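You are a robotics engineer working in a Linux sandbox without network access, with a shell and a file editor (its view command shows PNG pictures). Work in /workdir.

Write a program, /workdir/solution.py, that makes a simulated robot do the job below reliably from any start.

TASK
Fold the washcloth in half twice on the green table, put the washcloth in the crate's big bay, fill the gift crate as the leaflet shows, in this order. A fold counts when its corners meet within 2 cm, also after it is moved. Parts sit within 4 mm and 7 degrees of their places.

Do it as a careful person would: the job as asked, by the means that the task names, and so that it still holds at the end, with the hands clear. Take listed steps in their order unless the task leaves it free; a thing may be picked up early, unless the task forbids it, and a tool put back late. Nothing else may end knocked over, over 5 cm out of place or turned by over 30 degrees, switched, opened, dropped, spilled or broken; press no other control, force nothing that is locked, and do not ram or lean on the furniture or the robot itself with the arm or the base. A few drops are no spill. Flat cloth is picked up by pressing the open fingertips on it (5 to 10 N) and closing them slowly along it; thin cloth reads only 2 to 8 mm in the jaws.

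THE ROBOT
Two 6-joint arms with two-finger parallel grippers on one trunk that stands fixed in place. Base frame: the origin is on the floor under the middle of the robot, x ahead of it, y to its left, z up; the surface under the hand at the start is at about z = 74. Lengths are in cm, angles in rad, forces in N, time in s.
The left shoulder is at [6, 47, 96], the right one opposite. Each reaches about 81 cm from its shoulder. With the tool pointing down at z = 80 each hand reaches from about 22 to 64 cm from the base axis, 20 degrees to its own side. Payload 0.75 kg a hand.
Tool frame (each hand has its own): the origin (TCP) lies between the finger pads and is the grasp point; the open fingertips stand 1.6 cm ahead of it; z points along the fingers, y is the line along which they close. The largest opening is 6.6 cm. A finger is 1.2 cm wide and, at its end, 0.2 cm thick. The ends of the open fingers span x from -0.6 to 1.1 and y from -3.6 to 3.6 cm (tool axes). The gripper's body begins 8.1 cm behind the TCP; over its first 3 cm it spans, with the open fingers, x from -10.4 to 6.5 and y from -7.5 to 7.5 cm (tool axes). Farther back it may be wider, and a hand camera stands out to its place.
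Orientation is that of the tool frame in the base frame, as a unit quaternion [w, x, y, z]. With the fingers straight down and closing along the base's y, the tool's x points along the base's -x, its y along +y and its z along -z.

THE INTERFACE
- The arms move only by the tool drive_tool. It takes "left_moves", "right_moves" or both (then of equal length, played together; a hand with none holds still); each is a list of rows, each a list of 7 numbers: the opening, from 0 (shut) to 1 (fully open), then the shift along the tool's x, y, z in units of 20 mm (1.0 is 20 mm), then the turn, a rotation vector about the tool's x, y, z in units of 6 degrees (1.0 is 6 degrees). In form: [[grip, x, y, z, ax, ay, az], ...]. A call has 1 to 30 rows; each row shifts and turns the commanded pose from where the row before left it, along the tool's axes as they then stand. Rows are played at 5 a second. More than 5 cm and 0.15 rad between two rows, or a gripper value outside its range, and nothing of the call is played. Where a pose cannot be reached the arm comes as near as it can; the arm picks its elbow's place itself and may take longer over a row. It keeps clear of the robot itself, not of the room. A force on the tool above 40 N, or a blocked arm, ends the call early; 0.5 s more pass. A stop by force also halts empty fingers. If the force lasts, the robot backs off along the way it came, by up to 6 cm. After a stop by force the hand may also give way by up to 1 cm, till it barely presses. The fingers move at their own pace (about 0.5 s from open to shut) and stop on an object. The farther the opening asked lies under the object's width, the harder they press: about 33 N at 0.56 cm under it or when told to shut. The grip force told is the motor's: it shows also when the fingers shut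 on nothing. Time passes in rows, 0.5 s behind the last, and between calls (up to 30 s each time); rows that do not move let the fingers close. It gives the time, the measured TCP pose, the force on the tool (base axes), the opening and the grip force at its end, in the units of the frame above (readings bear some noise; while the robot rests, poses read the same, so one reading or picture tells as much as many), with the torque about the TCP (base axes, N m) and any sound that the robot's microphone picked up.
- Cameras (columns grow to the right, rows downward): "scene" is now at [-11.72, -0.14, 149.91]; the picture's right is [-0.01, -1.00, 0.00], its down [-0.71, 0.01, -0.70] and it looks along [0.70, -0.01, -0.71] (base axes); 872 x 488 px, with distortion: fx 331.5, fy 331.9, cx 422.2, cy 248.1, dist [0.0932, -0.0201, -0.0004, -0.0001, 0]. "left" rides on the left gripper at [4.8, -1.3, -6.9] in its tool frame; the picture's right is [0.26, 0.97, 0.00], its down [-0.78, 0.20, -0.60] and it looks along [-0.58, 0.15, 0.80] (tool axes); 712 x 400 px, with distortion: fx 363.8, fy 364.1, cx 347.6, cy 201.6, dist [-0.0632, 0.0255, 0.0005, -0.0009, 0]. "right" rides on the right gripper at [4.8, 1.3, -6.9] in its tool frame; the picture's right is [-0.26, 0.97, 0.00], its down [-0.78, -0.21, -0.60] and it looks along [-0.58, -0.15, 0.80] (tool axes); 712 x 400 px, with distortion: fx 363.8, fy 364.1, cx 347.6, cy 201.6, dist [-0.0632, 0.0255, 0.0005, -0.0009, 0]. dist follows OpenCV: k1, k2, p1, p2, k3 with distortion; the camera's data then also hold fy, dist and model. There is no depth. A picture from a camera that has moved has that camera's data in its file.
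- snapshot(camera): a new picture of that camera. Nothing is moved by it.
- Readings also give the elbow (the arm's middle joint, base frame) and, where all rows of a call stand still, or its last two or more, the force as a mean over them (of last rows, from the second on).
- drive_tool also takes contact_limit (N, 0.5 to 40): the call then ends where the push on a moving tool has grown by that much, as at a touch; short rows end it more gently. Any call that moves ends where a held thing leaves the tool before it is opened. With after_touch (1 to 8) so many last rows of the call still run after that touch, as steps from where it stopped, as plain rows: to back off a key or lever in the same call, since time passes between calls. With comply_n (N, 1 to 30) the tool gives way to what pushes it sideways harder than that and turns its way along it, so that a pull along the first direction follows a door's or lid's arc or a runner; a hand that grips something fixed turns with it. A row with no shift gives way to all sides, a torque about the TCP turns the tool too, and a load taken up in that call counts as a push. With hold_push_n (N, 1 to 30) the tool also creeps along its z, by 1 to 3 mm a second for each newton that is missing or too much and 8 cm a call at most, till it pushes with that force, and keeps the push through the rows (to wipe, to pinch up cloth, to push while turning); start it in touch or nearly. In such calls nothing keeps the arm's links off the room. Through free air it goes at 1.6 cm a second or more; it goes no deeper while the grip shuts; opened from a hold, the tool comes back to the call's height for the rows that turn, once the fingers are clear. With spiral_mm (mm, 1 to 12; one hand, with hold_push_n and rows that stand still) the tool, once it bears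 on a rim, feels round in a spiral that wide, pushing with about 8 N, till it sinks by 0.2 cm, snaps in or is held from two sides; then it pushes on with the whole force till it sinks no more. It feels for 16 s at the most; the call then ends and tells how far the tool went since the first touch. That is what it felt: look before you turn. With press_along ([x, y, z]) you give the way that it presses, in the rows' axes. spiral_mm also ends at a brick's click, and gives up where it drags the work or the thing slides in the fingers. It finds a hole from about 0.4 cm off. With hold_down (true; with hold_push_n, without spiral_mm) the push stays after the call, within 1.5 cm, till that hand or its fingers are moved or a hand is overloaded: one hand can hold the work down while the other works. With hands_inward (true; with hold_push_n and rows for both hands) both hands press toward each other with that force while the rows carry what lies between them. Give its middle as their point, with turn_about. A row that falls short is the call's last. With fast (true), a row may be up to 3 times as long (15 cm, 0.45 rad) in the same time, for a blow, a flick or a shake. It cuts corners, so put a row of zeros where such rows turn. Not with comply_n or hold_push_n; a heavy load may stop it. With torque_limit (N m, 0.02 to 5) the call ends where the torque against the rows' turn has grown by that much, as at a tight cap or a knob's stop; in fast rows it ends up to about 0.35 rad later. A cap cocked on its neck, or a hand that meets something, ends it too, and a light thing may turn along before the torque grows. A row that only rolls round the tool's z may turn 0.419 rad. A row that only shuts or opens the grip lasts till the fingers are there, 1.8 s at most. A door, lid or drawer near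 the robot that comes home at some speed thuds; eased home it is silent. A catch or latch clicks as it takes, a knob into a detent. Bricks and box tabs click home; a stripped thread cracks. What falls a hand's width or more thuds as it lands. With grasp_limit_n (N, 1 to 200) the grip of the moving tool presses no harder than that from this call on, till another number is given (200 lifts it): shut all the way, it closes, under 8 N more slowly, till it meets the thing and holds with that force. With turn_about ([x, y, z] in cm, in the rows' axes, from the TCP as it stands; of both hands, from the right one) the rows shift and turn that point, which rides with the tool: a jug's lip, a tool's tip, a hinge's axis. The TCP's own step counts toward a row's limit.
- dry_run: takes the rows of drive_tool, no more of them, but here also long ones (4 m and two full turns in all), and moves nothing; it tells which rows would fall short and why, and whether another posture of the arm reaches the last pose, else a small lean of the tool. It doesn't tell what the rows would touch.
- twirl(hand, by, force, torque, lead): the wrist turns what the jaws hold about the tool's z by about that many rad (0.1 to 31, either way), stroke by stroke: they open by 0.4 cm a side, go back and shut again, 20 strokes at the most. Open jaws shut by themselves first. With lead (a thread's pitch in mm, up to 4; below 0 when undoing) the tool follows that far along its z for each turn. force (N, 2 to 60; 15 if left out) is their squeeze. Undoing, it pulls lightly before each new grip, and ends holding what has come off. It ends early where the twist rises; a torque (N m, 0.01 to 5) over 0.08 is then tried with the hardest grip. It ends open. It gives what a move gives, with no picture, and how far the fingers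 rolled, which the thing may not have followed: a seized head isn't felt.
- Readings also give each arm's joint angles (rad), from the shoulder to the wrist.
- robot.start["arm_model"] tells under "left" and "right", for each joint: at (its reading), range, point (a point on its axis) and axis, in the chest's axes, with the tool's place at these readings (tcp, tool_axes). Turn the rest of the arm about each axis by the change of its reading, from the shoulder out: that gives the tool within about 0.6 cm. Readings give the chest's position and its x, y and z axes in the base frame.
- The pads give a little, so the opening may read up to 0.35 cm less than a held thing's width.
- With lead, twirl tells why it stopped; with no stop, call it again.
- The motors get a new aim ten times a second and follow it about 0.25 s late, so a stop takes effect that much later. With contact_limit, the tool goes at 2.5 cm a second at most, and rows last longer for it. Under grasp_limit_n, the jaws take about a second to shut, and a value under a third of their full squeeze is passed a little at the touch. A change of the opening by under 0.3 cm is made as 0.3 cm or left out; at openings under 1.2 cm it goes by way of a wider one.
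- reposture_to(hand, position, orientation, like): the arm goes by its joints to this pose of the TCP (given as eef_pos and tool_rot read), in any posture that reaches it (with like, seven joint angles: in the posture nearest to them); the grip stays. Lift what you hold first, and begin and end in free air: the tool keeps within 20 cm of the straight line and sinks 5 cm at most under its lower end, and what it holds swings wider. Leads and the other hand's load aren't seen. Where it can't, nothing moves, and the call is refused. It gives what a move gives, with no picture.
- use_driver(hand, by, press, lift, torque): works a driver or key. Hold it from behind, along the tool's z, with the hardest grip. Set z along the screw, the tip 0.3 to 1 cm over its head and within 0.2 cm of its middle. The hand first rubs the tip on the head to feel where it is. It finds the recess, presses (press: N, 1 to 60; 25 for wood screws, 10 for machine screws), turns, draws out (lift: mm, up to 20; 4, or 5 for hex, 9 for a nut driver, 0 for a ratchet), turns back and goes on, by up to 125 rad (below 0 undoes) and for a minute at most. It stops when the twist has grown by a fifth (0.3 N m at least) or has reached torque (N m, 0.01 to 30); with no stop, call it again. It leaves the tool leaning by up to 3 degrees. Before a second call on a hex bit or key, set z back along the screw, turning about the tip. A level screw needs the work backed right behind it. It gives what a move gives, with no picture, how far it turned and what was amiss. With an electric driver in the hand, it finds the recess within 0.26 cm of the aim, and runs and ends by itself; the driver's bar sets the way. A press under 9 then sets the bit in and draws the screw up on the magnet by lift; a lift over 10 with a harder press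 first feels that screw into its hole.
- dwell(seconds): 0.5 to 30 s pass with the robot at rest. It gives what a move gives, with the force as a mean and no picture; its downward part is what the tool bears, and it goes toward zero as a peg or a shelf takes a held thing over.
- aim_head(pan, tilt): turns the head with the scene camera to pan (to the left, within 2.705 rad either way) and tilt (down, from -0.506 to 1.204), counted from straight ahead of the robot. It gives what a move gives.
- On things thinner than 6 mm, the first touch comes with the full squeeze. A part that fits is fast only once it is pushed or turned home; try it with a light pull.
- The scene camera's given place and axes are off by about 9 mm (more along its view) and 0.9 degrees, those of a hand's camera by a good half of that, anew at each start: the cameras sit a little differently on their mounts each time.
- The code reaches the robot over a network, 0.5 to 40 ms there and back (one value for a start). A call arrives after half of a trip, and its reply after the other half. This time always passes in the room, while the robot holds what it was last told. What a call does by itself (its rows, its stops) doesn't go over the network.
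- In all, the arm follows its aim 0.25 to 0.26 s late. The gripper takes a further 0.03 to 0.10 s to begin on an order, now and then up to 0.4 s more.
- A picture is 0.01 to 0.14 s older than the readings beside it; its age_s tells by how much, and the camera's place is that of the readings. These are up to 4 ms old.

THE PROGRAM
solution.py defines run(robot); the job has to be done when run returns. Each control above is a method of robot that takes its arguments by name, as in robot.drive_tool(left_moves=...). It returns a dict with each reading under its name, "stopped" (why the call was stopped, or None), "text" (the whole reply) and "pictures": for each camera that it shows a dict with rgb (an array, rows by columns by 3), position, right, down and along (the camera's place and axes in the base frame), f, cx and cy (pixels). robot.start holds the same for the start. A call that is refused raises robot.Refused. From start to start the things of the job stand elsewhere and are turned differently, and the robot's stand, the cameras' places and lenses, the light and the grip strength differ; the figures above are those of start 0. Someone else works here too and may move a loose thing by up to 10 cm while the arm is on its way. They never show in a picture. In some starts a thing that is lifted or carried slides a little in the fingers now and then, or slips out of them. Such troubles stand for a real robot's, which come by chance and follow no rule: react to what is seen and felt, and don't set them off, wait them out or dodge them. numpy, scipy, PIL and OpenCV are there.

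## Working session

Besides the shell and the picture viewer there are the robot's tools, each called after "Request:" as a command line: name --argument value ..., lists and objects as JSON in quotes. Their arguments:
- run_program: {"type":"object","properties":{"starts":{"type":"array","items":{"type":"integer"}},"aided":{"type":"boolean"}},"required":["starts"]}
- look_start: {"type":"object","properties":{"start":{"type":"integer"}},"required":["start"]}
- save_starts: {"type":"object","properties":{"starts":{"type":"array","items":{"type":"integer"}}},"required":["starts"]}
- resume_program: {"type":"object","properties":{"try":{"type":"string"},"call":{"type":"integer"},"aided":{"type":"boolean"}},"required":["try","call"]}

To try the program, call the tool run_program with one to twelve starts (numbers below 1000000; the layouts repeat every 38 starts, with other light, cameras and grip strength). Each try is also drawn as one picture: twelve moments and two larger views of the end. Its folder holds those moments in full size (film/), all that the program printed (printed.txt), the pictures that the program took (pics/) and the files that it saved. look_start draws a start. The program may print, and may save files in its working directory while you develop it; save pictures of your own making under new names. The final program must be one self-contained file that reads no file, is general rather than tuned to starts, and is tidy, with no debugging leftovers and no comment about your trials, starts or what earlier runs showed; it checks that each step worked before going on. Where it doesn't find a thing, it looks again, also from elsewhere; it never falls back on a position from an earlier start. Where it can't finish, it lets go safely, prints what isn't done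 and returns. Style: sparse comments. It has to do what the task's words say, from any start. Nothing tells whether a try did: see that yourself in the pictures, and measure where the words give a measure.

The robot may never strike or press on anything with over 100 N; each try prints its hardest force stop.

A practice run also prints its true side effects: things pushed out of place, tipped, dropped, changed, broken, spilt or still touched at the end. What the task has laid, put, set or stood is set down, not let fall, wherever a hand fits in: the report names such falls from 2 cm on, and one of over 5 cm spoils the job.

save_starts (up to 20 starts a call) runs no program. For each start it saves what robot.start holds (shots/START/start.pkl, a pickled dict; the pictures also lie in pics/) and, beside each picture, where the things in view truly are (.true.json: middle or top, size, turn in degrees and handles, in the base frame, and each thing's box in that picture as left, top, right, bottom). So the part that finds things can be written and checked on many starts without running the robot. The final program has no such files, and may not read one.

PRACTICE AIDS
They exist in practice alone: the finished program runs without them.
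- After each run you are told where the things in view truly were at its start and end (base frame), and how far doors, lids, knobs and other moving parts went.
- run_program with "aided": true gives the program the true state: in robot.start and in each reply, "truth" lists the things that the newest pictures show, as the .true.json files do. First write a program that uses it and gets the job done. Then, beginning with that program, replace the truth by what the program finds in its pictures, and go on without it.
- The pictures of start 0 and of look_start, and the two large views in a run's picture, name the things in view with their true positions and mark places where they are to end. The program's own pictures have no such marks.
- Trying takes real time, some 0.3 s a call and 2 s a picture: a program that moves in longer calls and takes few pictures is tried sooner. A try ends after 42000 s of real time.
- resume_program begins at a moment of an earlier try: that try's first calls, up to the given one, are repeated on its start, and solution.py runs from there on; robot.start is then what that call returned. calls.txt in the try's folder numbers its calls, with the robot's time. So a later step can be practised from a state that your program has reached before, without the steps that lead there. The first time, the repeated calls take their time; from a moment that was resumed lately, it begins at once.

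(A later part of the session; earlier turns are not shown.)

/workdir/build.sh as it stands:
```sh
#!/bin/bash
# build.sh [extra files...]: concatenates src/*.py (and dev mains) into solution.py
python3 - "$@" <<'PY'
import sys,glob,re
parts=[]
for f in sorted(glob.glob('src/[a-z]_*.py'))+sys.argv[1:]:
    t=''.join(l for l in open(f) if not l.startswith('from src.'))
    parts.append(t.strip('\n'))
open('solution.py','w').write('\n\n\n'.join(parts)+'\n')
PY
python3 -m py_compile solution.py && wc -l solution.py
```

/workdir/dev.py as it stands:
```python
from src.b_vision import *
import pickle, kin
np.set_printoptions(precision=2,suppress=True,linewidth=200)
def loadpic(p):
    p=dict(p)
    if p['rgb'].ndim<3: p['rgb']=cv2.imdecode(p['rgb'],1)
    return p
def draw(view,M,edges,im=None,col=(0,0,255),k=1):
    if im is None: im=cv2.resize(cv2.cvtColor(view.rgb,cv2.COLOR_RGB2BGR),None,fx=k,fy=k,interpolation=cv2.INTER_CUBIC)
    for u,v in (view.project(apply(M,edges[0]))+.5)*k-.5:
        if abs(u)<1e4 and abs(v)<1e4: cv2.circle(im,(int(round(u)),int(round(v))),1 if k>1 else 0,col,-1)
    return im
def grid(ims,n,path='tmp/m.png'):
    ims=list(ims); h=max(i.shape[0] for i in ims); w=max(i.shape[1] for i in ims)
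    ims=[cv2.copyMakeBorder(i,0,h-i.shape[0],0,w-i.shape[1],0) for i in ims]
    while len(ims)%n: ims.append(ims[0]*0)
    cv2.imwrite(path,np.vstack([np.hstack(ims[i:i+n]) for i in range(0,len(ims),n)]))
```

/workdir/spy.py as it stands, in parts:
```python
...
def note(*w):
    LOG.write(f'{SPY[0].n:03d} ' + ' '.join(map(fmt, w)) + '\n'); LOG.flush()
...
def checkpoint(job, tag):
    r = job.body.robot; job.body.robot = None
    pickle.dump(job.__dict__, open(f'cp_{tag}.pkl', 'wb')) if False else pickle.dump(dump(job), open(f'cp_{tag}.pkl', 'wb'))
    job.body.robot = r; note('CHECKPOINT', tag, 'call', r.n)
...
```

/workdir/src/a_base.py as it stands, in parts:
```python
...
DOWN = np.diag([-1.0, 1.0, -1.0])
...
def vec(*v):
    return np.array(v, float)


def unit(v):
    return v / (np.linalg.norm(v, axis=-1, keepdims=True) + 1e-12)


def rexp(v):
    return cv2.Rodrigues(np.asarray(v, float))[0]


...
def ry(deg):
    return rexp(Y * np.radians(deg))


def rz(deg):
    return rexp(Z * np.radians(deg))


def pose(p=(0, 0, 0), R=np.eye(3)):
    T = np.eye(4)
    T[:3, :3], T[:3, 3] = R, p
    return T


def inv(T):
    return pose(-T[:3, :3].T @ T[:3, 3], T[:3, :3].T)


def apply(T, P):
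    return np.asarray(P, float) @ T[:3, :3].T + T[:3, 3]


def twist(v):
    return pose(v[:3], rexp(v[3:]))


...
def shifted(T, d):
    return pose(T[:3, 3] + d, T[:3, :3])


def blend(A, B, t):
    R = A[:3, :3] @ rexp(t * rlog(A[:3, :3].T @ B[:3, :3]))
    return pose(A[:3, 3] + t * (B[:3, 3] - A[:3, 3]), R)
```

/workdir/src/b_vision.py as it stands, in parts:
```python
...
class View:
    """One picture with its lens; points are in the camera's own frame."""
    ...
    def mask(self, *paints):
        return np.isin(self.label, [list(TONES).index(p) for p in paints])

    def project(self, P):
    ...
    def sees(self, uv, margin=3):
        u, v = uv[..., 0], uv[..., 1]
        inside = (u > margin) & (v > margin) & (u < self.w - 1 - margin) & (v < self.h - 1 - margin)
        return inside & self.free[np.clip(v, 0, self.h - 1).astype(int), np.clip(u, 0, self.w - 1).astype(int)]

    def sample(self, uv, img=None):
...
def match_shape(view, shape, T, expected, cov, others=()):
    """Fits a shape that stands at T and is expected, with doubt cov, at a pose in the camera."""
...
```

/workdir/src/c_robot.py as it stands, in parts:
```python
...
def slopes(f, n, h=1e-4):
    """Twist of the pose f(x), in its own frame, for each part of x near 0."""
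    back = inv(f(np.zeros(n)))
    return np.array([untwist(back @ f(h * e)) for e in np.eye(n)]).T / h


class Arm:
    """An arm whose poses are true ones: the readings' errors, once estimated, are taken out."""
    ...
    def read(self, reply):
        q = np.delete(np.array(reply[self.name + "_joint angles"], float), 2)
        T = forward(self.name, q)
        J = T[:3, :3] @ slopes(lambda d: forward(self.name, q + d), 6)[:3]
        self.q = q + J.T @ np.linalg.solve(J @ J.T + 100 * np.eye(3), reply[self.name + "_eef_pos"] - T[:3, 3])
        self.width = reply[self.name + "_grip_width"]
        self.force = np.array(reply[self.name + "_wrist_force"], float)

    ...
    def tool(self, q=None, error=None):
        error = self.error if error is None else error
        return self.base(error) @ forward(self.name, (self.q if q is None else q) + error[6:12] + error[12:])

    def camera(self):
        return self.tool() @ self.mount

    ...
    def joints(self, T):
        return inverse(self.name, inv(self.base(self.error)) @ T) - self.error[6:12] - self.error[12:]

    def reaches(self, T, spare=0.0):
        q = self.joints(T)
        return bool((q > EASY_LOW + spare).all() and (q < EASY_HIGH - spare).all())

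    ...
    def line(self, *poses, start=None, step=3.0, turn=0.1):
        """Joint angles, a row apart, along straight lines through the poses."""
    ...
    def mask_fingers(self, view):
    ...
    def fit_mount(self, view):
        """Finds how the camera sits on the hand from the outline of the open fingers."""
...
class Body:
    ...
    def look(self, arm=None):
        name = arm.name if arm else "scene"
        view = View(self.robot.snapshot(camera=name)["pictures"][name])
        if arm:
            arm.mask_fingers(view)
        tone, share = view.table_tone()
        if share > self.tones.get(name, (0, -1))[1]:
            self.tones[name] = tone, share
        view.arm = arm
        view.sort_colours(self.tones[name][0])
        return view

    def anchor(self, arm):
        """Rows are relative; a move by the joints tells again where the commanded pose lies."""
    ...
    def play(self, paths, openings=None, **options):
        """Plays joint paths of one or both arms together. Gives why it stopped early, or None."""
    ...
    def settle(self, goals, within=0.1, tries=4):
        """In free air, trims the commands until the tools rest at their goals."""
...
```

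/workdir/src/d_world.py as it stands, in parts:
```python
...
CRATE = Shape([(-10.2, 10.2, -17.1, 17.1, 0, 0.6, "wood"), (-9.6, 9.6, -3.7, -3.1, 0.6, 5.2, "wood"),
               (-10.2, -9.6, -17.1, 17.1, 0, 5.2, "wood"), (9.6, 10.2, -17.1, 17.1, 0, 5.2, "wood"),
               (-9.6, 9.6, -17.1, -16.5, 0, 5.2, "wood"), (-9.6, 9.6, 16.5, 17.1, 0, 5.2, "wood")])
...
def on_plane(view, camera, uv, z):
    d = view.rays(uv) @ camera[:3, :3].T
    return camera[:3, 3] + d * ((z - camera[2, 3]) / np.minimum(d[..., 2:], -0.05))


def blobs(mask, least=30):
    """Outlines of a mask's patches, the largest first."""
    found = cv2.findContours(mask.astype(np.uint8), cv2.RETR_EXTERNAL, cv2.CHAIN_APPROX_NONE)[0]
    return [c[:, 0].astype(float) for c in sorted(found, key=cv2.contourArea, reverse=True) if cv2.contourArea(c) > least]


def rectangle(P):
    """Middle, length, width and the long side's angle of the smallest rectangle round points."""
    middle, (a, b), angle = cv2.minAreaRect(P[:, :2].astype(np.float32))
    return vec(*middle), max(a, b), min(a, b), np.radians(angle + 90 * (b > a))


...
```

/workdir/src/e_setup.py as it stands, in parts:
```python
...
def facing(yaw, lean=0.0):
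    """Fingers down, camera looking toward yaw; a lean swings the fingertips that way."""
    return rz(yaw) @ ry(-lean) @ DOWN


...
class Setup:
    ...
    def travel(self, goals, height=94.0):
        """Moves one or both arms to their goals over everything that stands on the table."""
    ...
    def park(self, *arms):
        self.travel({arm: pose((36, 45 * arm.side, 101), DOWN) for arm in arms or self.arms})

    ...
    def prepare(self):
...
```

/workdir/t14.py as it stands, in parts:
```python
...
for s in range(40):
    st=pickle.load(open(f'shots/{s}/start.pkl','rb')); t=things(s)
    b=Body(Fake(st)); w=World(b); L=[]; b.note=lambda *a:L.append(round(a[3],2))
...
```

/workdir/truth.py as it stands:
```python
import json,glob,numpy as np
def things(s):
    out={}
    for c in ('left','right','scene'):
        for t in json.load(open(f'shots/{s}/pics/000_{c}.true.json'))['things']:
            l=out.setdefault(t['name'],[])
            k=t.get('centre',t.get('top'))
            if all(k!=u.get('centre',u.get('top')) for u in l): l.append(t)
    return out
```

View /workdir/tmp/a.png

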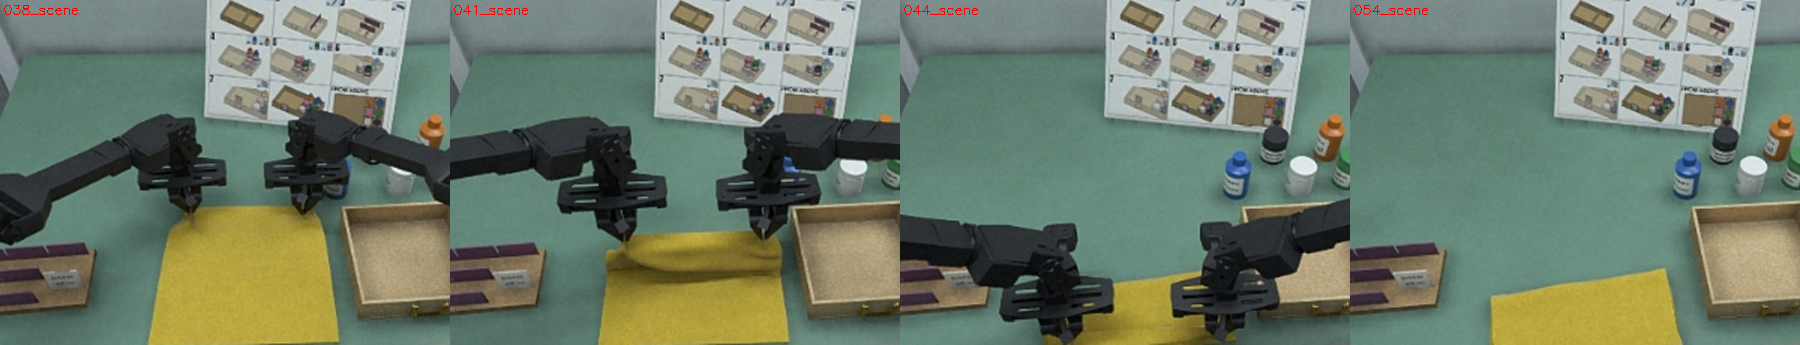

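View /workdir/tmp/m.png

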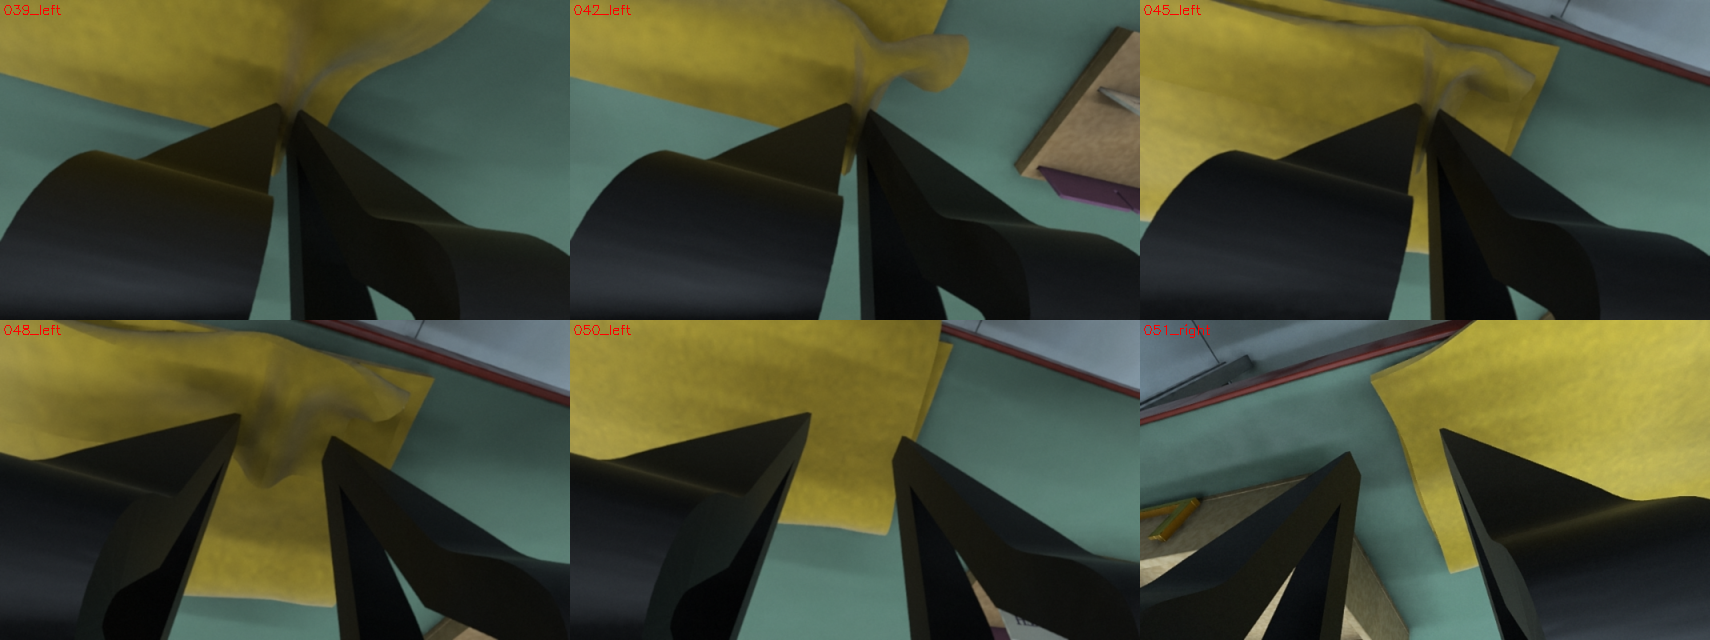

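```bash
cd /workdir && cat > cl.py <<'EOF'
def cloth_points(job, arm=None, z=74.3):
    v=job.body.look(arm); m=v.mask('cloth').astype(np.uint8)
    m=cv2.morphologyEx(m,cv2.MORPH_OPEN,np.ones((3,3)))
    warm=v.img[...,0]+v.img[...,1]-2*v.img[...,2]
    level=(np.median(warm[m>0])+np.median(warm[v.mask('table')]))/2
    warm=np.where(cv2.morphologyEx(m,cv2.MORPH_CLOSE,np.ones((7,7)))>0,np.maximum(warm,level+20),np.where(cv2.dilate(m,np.ones((5,5)))>0,warm,0))
    B=blobs(cv2.resize(warm.astype(np.float32),None,fx=3,fy=3)>level,2000)
    uv=(np.vstack(B if arm else B[:1])-1)/3
    v.free=cv2.erode(v.free.astype(np.uint8),np.ones((7,7)))>0
    return on_plane(v,job.world.camera(v),uv[v.sees(uv)],z)[:,:2]
def sharpen(P,c,u,span=6):
    lines=[]
    for s in (45,-45):
        d=rz(s)[:2,:2]@u; n=vec(-d[1],d[0]); a,b=(P-c)@d,(P-c)@n
        k=vec(0,0)
        for tol in (1.5,0.6,0.25):
            m=(a>1.0)&(a<span)&(np.abs(b-np.polyval(k,a))<np.minimum(tol,.8*a))
            if m.sum()<15 or np.ptp(a[m])<1.5: return None
            k=np.polyfit(a[m],b[m],1)
        lines.append((n-k[0]*d,k[1]))
    return c+np.linalg.solve([l[0] for l in lines],[l[1] for l in lines])
def true_corners(job):
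    t=job.body.robot.truth.get('washcloth',[{}])[0]
    return np.array(t.get('own_corners',np.zeros((4,3)))),t.get('top_z'),t.get('lies_open')
def cloth_corners(job):
    P=cloth_points(job)
    mid,a,b,yaw=rectangle(P); yaw=(yaw+np.pi/4)%(np.pi/2)-np.pi/4
    R=rexp(Z*yaw)[:2,:2]; C=[]
    for d in ((-1,1),(-1,-1),(1,-1),(1,1)):
        c=P[np.argmax(P@R@d)]; s=sharpen(P,c,-unit(R@d)); C.append(c if s is None else s)
    C=np.array(C); T,top,op=true_corners(job)
    note('outline',C,'true',T,top,op)
    return C,np.degrees(yaw)
def tip_pose(p,R): return pose(p-1.6*R[:,2],R)
def heading(u): return np.degrees(np.arctan2(u[1],u[0]))
def pinch(job,spots,w=3.0,inset=0.8,push=6,z=74.3,refine=True,axis=None):
    """spots: arm -> (corner, inward direction, yaw)"""
    b=job.body
    def goal(a,c):
        _,u,yaw=spots[a]
        for lean in range(0,46,3):
            T=tip_pose(vec(*(c+(inset+w/2)*u),z),facing(yaw,lean))
            if a.reaches(T) and a.reaches(shifted(T,3*Z)): break
        return T,lean
    for a in spots: a.opening=w
    C={a:s[0] for a,s in spots.items()}
    if refine:
        job.travel({a:goal(a,C[a])[0]@pose(-7*Z) for a in spots})
        for a in spots:
            c=sharpen(cloth_points(job,a,z),C[a],spots[a][1]); note('refine',a.name,C[a],c)
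            if c is not None: C[a]=c
    G={a:goal(a,C[a])[0] for a in spots}; note('lean',[goal(a,C[a])[1] for a in spots])
    up={a:T@pose(-0.7*Z) for a,T in G.items()}
    if refine: b.play({a:a.line(up[a],step=2) for a in G})
    else: job.travel(up)
    b.settle(up,0.15)
    b.play({a:[a.aim]*8 for a in G},hold_push_n=push); note([(a.tool()[:3,3]-G[a][:3,3],a.force) for a in G])
    shift={a:vec(*spots[a][1],0)*(w/2-0.2) for a in G}
    b.play({a:[a.joints(shifted(up[a],shift[a]*min(1,t))) for t in np.arange(1,13)/10] for a in G},{a:np.linspace(w,0,11)[1:] for a in G},hold_push_n=push)
    G={a:shifted(G[a],shift[a]) for a in G}; note([(a.tool()[:3,3]-G[a][:3,3],a.force,a.width) for a in G])
    b.play({a:a.line(G[a]@pose(-3.2*Z),step=1) for a in G}); note([(a.tool()[:3,3]-G[a][:3,3],a.force,a.width) for a in G])
    for a in G: b.anchor(a)
    return G,C
def gaps(job):
    T=true_corners(job)[0]
    note('GAPS 0-3',T[3]-T[0],'1-2',T[2]-T[1],'max',max(np.linalg.norm(a-b) for a in T for b in T))
EOF
cat > m3.py <<'EOF'
@guarded
def run(robot):
    job=Setup(robot); job.prepare(); b=job.body; w=job.world; L,R=job.arms
    checkpoint(job,'ready')
    C,yaw=cloth_corners(job); Q=rz(yaw)[:2,:2]; o=3.0
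    G,c=pinch(job,{L:(C[3],Q@unit(vec(-1,-1)),yaw-45),R:(C[2],Q@unit(vec(-1,1)),yaw+45)},o)
    b.look(L)
    d=o+.8-.2
    E={L:C[0]+d*Q@unit(vec(1,-1)),R:C[1]+d*Q@unit(vec(1,1))}
    def at(a,t,h):
        p=apply(G[a],1.6*Z); q=vec(*E[a],74.3)
        R1=rz(yaw-45*a.side)@ry(-35)@rz(-90*a.side)@DOWN
        return tip_pose(p+(q-p)*t+h*Z,blend(G[a],pose(q,R1),t)[:3,:3])
    def path(*k): return {a:[a.joints(at(a,t,h)) for t,h in k] for a in G}
    H=lambda t:np.interp(t,[0,.05,.4,.55,1],[0,2,9.5,9.5,1.0])
    b.play(path(*[(t,H(t)) for t in np.linspace(.05,.5,14)])); b.look(); b.look(L)
    b.play(path(*[(t,H(t)) for t in np.linspace(.5,1,16)])); b.look(); b.look(L); note(true_corners(job))
    b.play({a:[a.aim]*6 for a in G},{a:np.linspace(0,2.0,6) for a in G}); b.look(L); note(true_corners(job))
    b.play({a:a.line(at(a,1,1.0)@pose(-5*Z),step=1) for a in G}); b.look(L); b.look(R)
    job.park(); cloth_corners(job); gaps(job)
    checkpoint(job,'fold1')
EOF
./build.sh spy.py cl.py m3.py
```

```text
970 solution.py
```

Request:
run_program --starts '[5]' --aided true

```text
start 5: the program ran to its end; ended at 71 s after 46 calls; force stops 0; side effects: none; picture: runs/012_start5/film.png
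truly, at the start (base frame, cm): washcloth middle [46.5, 0.1, 74.4], its own corners [[31.6, 14.8, 74.3], [31.6, -14.6, 74.3], [60.8, -14.4, 74.4], [61.4, 14.6, 74.3]], 99% lying open; green table top [65.5, -8.0, 74.0], turned -90.0 degrees; crate's big bay top [38.3, -28.3, 74.6], turned -90.0 degrees; long divider middle [40.1, 31.7, 76.5], turned -64.0 degrees; short divider middle [34.6, 32.6, 76.5], turned -64.0 degrees; short divider middle [30.6, 30.7, 76.5], turned -64.0 degrees; gift card middle [37.2, 22.3, 77.2], turned -64.0 degrees; bath oil bottle middle [67.8, -32.3, 78.9], turned -82.0 degrees; bath foam bottle middle [69.7, -42.9, 78.9], turned 36.0 degrees; bath salt jar middle [53.9, -19.5, 77.7], turned -65.0 degrees; body scrub jar middle [54.1, -43.2, 77.7], turned 61.0 degrees; body butter jar middle [64.9, -18.2, 77.2], turned -180.0 degrees; clay mask jar middle [53.9, -28.8, 77.2], turned -22.0 degrees; divider rack middle [36.0, 29.8, 74.7], turned -64.0 degrees; gift crate middle [38.0, -35.0, 76.6], turned -90.0 degrees
truly, at the end (base frame, cm): washcloth middle [41.8, 2.4, 74.8], its own corners [[29.9, 15.3, 74.3], [33.0, -14.4, 74.3], [57.4, -1.8, 74.4], [33.8, 13.9, 77.6]], 66% lying open; green table top [65.5, -8.0, 74.0], turned -90.0 degrees; long divider middle [40.1, 31.7, 76.5], turned -64.0 degrees; short divider middle [34.6, 32.6, 76.5], turned -64.0 degrees; short divider middle [30.6, 30.7, 76.5], turned -64.0 degrees; bath oil bottle middle [67.8, -32.3, 78.9], turned -82.0 degrees; bath foam bottle middle [69.7, -42.9, 78.9], turned 36.0 degrees; bath salt jar middle [54.4, -20.0, 77.7], turned -56.0 degrees; body scrub jar middle [54.1, -43.2, 77.7], turned 61.0 degrees; body butter jar middle [64.9, -18.2,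 77.2], turned -180.0 degrees; clay mask jar middle [53.9, -28.8, 77.2], turned -22.0 degrees; divider rack middle [36.0, 29.8, 74.7], turned -64.0 degrees; gift crate middle [37.6, -35.8, 76.6], turned -88.0 degrees
^^^^^^^^^^^^^^^^^^^
  File "solution.py", line 773, in travel
    path = arm.line(up) if up is not here else [arm.aim]
           ~~~~~~~~^^^^
  File "solution.py", line 488, in line
    raise Trouble(f"the {self.name} arm cannot follow a path")
<run_path>.Trouble: the left arm cannot follow a path
```

```bash
cd /workdir; tail -n +11 runs/012*/log.txt; python3 - <<'EOF'
import glob,cv2
from dev import grid
fs=sorted(glob.glob('runs/012*/pics/*.png'))[11:]
ims=[]
for f in fs:
    im=cv2.imread(f); im=cv2.resize(im[130:380,200:645],(534,300)) if 'scene' in f else cv2.resize(im,(534,300))
    cv2.putText(im,f.split('/')[-1][:-4],(3,14),0,.45,(0,0,255),1); ims.append(im)
grid(ims,3)
EOF
```

```text
021 outline [[ 31.74  14.75] [ 31.8  -14.78] [ 61.02 -14.43] [ 61.64  14.26]] true [[ 31.6  14.8  74.3] [ 31.6 -14.6  74.3] [ 60.8 -14.4  74.4] [ 61.4  14.6  74.3]] 75.60 0.99
023 refine left [61.64 14.26] [61.64 14.44]
024 refine right [ 61.02 -14.43] [ 60.88 -14.43]
024 lean (15 15)
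030 (([ 0.38 -0.25  0.19] [-5.5  3.7  7.3]) ([0.74 0.41 0.26] [-7.2 -5.4  6.3]))
031 (([ 1.41 -0.26  0.22] [2.2 0.4 8.3] 0.23) ([1.23 0.8  0.24] [7.3 5.1 9. ] 0.00))
032 (([0.2  0.4  0.32] [ 6.8 -5.4 -1.5] 0.23) ([-0.17 -0.02  0.32] [ 7.8  5.2 -1.9] 0.00))
041 ([[ 30.5  15.2  74.3] [ 33.1 -14.5  74.3] [ 57.4  -1.8  74.4] [ 36.   13.3  76.5]] 76.80 0.66)
043 ([[ 30.   15.2  74.3] [ 33.1 -14.5  74.3] [ 57.4  -1.8  74.4] [ 36.   12.7  77.1]] 77.10 0.66)
Traceback (most recent call last):
  File "solution.py", line 876, in run
    try: f(SPY[0])
         ~^^^^^^^^
  File "solution.py", line 969, in run
    job.park(); cloth_corners(job); gaps(job)
    ~~~~~~~~^^
  File "solution.py", line 788, in park
    self.travel({arm: pose((36, 45 * arm.side, 101), DOWN) for arm in arms or self.arms})
    ~~~~~~~~~~~^^^^^^^^^^^^^^^^^^^^^^^^^^^^^^^^^^^^^^^^^^^^^^^^^^^^^^^^^^^^^^^^^^^^^^^^^^
  File "solution.py", line 773, in travel
    path = arm.line(up) if up is not here else [arm.aim]
           ~~~~~~~~^^^^
  File "solution.py", line 488, in line
    raise Trouble(f"the {self.name} arm cannot follow a path")
<run_path>.Trouble: the left arm cannot follow a path
```

View /workdir/tmp/m.png

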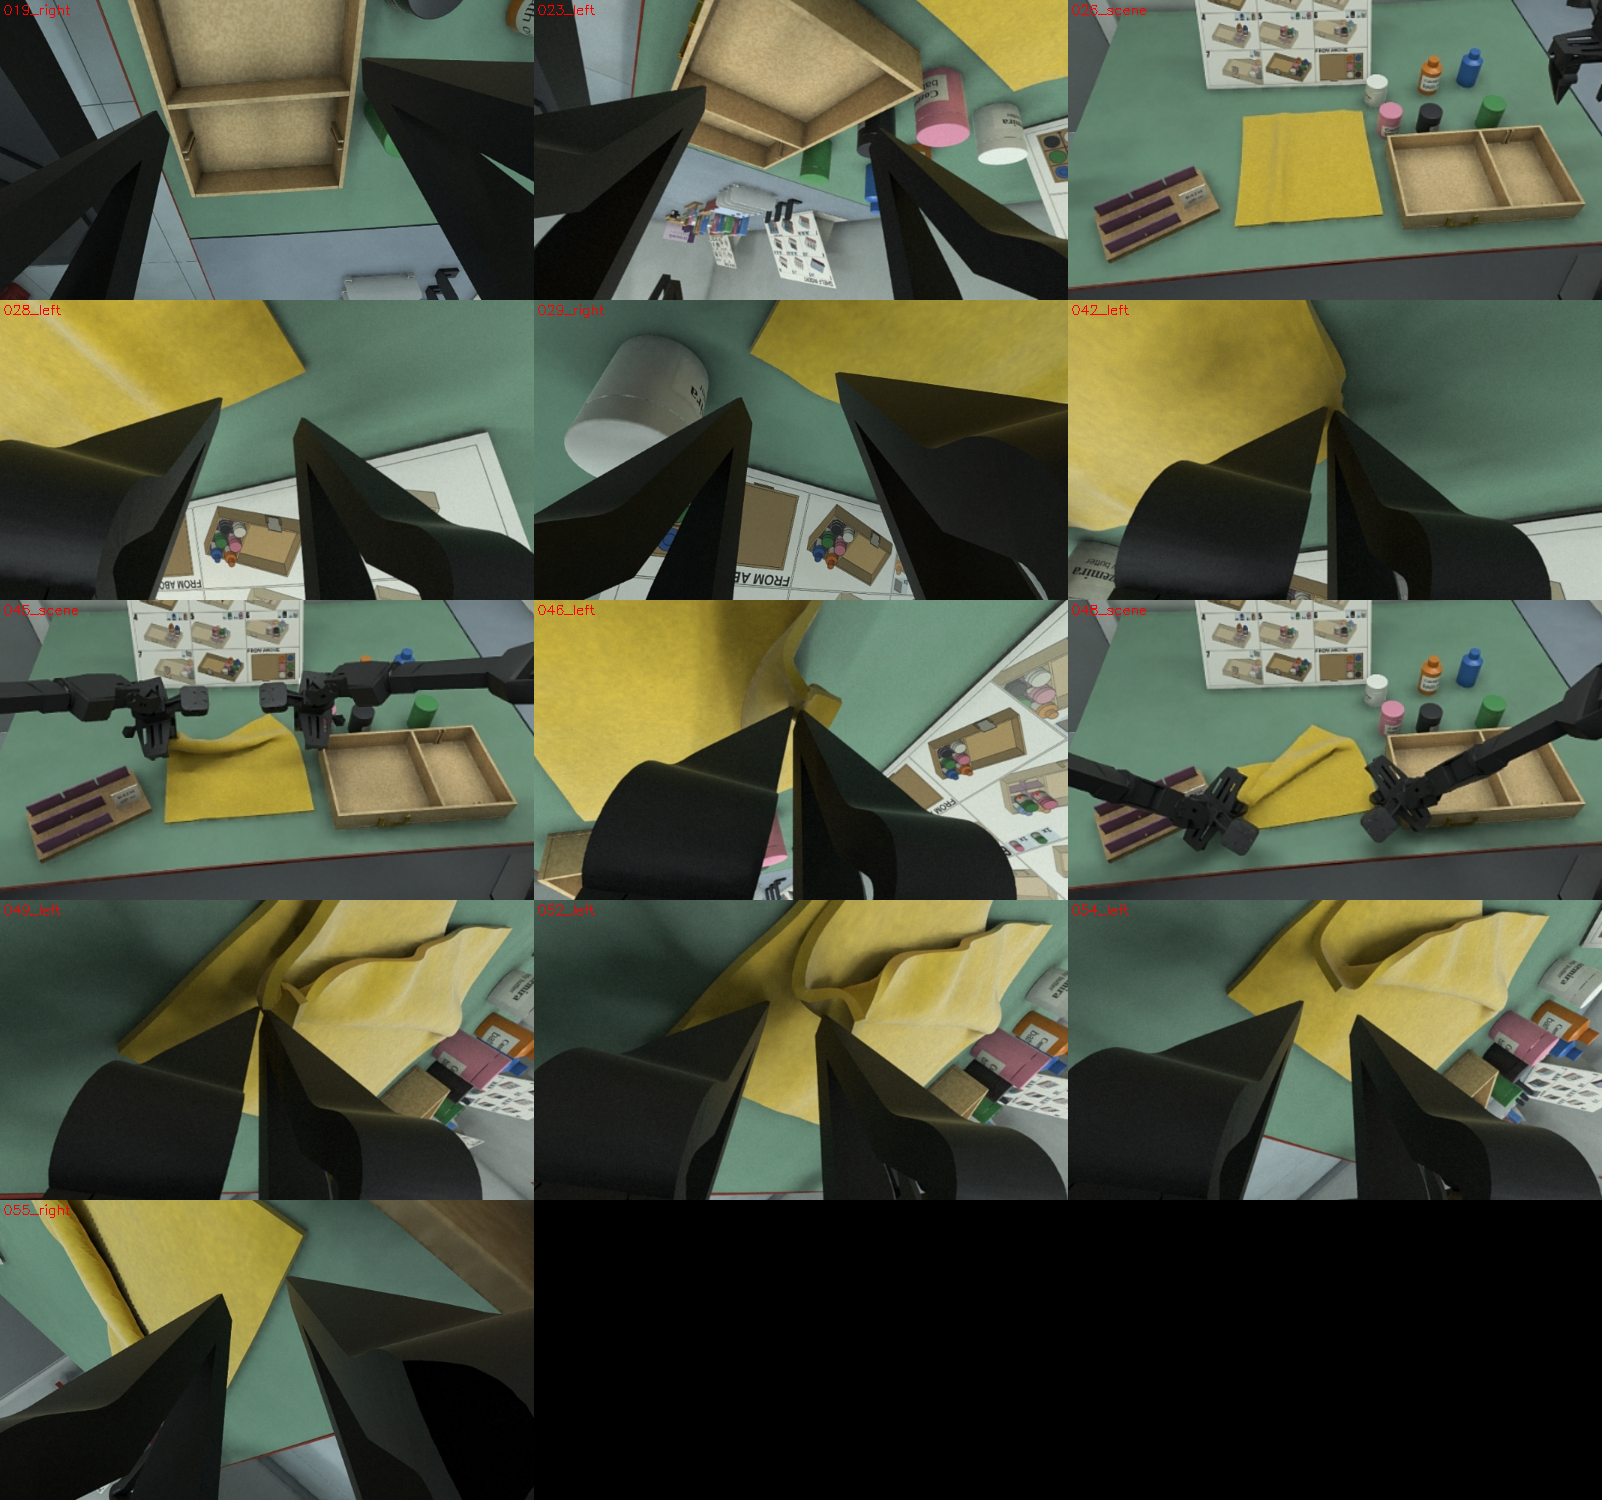

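```bash
cd /workdir && for r in 012 010; do d=$(ls -d runs/$r*); echo $d; ls -l --time-style=+%M:%S $d/pics/*.png $d/calls.txt $d/log.txt $d/film.png| awk '{n=split($7,a,"/"); printf "%s %s; ", $6,a[n]}'; echo; done; tr '\n' ';' < runs/012*/calls.txt; echo; ls -ld --time-style=+%H:%M:%S runs/007*/pics/000_left.png runs/007*/film.png runs/008*/pics/000_left.png runs/008*/film.png runs/011*/pics/000_left.png runs/011*/film.png | awk '{print $6,$7}'; ps aux | head -20; nproc
```

```text
runs/012_start5
00:00 calls.txt; 00:00 film.png; 48:21 log.txt; 00:00 000_left.png; 00:00 000_right.png; 00:00 000_scene.png; 00:00 006_left.png; 00:00 007_right.png; 00:00 008_scene.png; 00:00 010_left.png; 00:00 011_right.png; 00:00 014_left.png; 00:00 015_right.png; 00:00 018_left.png; 00:00 019_right.png; 00:00 023_left.png; 00:00 026_scene.png; 00:00 028_left.png; 00:00 029_right.png; 00:00 042_left.png; 00:00 045_scene.png; 00:00 046_left.png; 00:00 048_scene.png; 00:00 049_left.png; 00:00 052_left.png; 00:00 054_left.png; 00:00 055_right.png; 
runs/010_start35
00:00 calls.txt; 00:00 film.png; 26:35 log.txt; 00:00 000_left.png; 00:00 000_right.png; 00:00 000_scene.png; 00:00 006_left.png; 00:00 007_right.png; 00:00 008_scene.png; 00:00 010_left.png; 00:00 011_right.png; 00:00 014_left.png; 00:00 015_right.png; 00:00 018_left.png; 00:00 019_right.png; 00:00 023_left.png; 
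1 0.8 s reposture_to;2 1.5 s reposture_to;3 5.2 s drive_tool;4 6.3 s aim_head;5 6.3 s snapshot;6 6.6 s snapshot;7 6.8 s snapshot;8 9.4 s drive_tool;9 9.4 s snapshot;10 9.5 s snapshot;11 13.6 s drive_tool;12 13.6 s snapshot;13 13.7 s snapshot;14 20.2 s drive_tool;15 20.2 s snapshot;16 20.5 s snapshot;17 24.1 s drive_tool;18 30.5 s drive_tool;19 30.5 s snapshot;20 36.5 s drive_tool;21 36.5 s snapshot;22 41.1 s drive_tool;23 41.2 s snapshot;24 41.2 s snapshot;25 42.6 s drive_tool;26 43.4 s drive_tool;27 44.1 s drive_tool;28 44.8 s drive_tool;29 45.5 s drive_tool;30 47.6 s drive_tool;31 50.5 s drive_tool;32 51.6 s drive_tool;33 52.4 s reposture_to;34 53.1 s reposture_to;35 53.1 s snapshot;36 56.5 s drive_tool;37 56.5 s snapshot;38 56.6 s snapshot;39 60.4 s drive_tool;40 60.4 s snapshot;41 60.5 s snapshot;42 69.5 s drive_tool;43 69.5 s snapshot;44 71.3 s drive_tool;45 71.3 s snapshot;46 71.4 s snapshot;
00:00:00 runs/007_start0/film.png
00:00:00 runs/007_start0/pics/000_left.png
00:00:00 runs/007_start2/film.png
00:00:00 runs/007_start2/pics/000_left.png
00:00:00 runs/007_start5/film.png
00:00:00 runs/007_start5/pics/000_left.png
00:00:00 runs/008_start0/film.png
00:00:00 runs/008_start0/pics/000_left.png
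00:00:00 runs/008_start5/film.png
00:00:00 runs/008_start5/pics/000_left.png
00:00:00 runs/011_start35/film.png
00:00:00 runs/011_start35/pics/000_left.png
USER       PID %CPU %MEM    VSZ   RSS TTY      STAT START   TIME COMMAND
root         1  0.2  0.3  64856 12876 ?        S<Ll 17:12   0:20 /process_api --firecracker-init --addr 0.0.0.0:2024 --max-ws-buffer-size 32768 --block-local-connections --log-vsock-port 5002 --control-vsock-port 5001 --listen-vsock-port 2024 --tcp-readiness-only --auth-required
root         2  0.0  0.0      0     0 ?        S    17:12   0:00 [kthreadd]
root         3  0.0  0.0      0     0 ?        S    17:12   0:00 [pool_workqueue_release]
root         4  0.0  0.0      0     0 ?        I<   17:12   0:00 [kworker/R-rcu_gp]
root         5  0.0  0.0      0     0 ?        I<   17:12   0:00 [kworker/R-sync_wq]
root         6  0.0  0.0      0     0 ?        I<   17:12   0:00 [kworker/R-kvfree_rcu_reclaim]
root         7  0.0  0.0      0     0 ?        I<   17:12   0:00 [kworker/R-slub_flushwq]
root         8  0.0  0.0      0     0 ?        I<   17:12   0:00 [kworker/R-netns]
root        10  0.0  0.0      0     0 ?        I<   17:12   0:00 [kworker/0:0H-kblockd]
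root        13  0.0  0.0      0     0 ?        I<   17:12   0:00 [kworker/R-mm_percpu_wq]
root        14  0.0  0.0      0     0 ?        S    17:12   0:00 [ksoftirqd/0]
root        15  0.0  0.0      0     0 ?        I    17:12   0:00 [rcu_preempt]
root        16  0.0  0.0      0     0 ?        S    17:12   0:00 [rcu_exp_par_gp_kthread_worker/0]
root        17  0.0  0.0      0     0 ?        S    17:12   0:00 [rcu_exp_gp_kthread_worker]
root        18  0.0  0.0      0     0 ?        S    17:12   0:00 [migration/0]
root        19  0.0  0.0      0     0 ?        I<   17:12   0:00 [kworker/R-vmap_drain]
root        20  0.0  0.0      0     0 ?        I<   17:12   0:00 [kworker/R-vmap_drain_helpers]
root        21  0.0  0.0      0     0 ?        S    17:12   0:00 [cpuhp/0]
root        22  0.0  0.0      0     0 ?        S    17:12   0:00 [cpuhp/1]
2
```

```bash
cd /workdir
cat > t16.py <<'EOF'
from dev import *
from src.d_world import *
from truth import things
NAMES={'bath oil bottle':'orange','bath foam bottle':'blue','bath salt jar':'pink','body scrub jar':'green','body butter jar':'white','clay mask jar':'black'}
ims=[]
for s in (35,3,6,14,26,22):
    st=pickle.load(open(f'shots/{s}/start.pkl','rb')); t=things(s); c=t["crate's big bay"][0]['top']
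    v=View(st['pictures']['right']); a=Arm('right'); a.read(st); a.fit_mount(v); a.mask_fingers(v)
    T=pose((c[0],c[1]-6.7,74)); M=inv(a.camera())@T
    J=slopes(lambda d:twist(d)@M,6); cov=J@np.diag([.8]*3+[.04]*3)**2@J.T
    M,info,sh=match_shape(v,CRATE,T,M,cov); cam=T@inv(M); print(s,sh)
    if sh<.8: continue
    for n in ('bath oil bottle','bath foam bottle','bath salt jar','body butter jar'):
        p=vec(*t[n][0]['centre'][:2],74); d=unit((p-cam[:3,3])*(1,1,0)); b=np.cross(Z,d)
        S,H=np.meshgrid(np.arange(-4,4,.04),np.arange(13,-2,-.04))
        uv=v.project(apply(inv(cam),p+S[...,None]*b+H[...,None]*Z))
        if v.sees(uv).mean()<.9: continue
        im=cv2.cvtColor(v.sample(uv).astype(np.uint8),cv2.COLOR_RGB2BGR)
        for z in range(0,12): cv2.line(im,(0,int((13-z)/.04)),(12 if z%5 else 30,int((13-z)/.04)),(0,0,255)); cv2.line(im,(188,int((13-z)/.04)),(200,int((13-z)/.04)),(0,0,255))
        e=np.degrees(np.arctan2(cam[2,3]-81,np.linalg.norm((p-cam[:3,3])[:2]))); cv2.putText(im,f'{e:.0f}',(80,14),0,.5,(0,0,255))
        ims.append(im)
grid(ims[:16],8)
EOF
python3 t16.py
```

```text
35 1.0
3 0.9333333333333333
6 1.0
14 1.0
26 1.0
22 1.0
```

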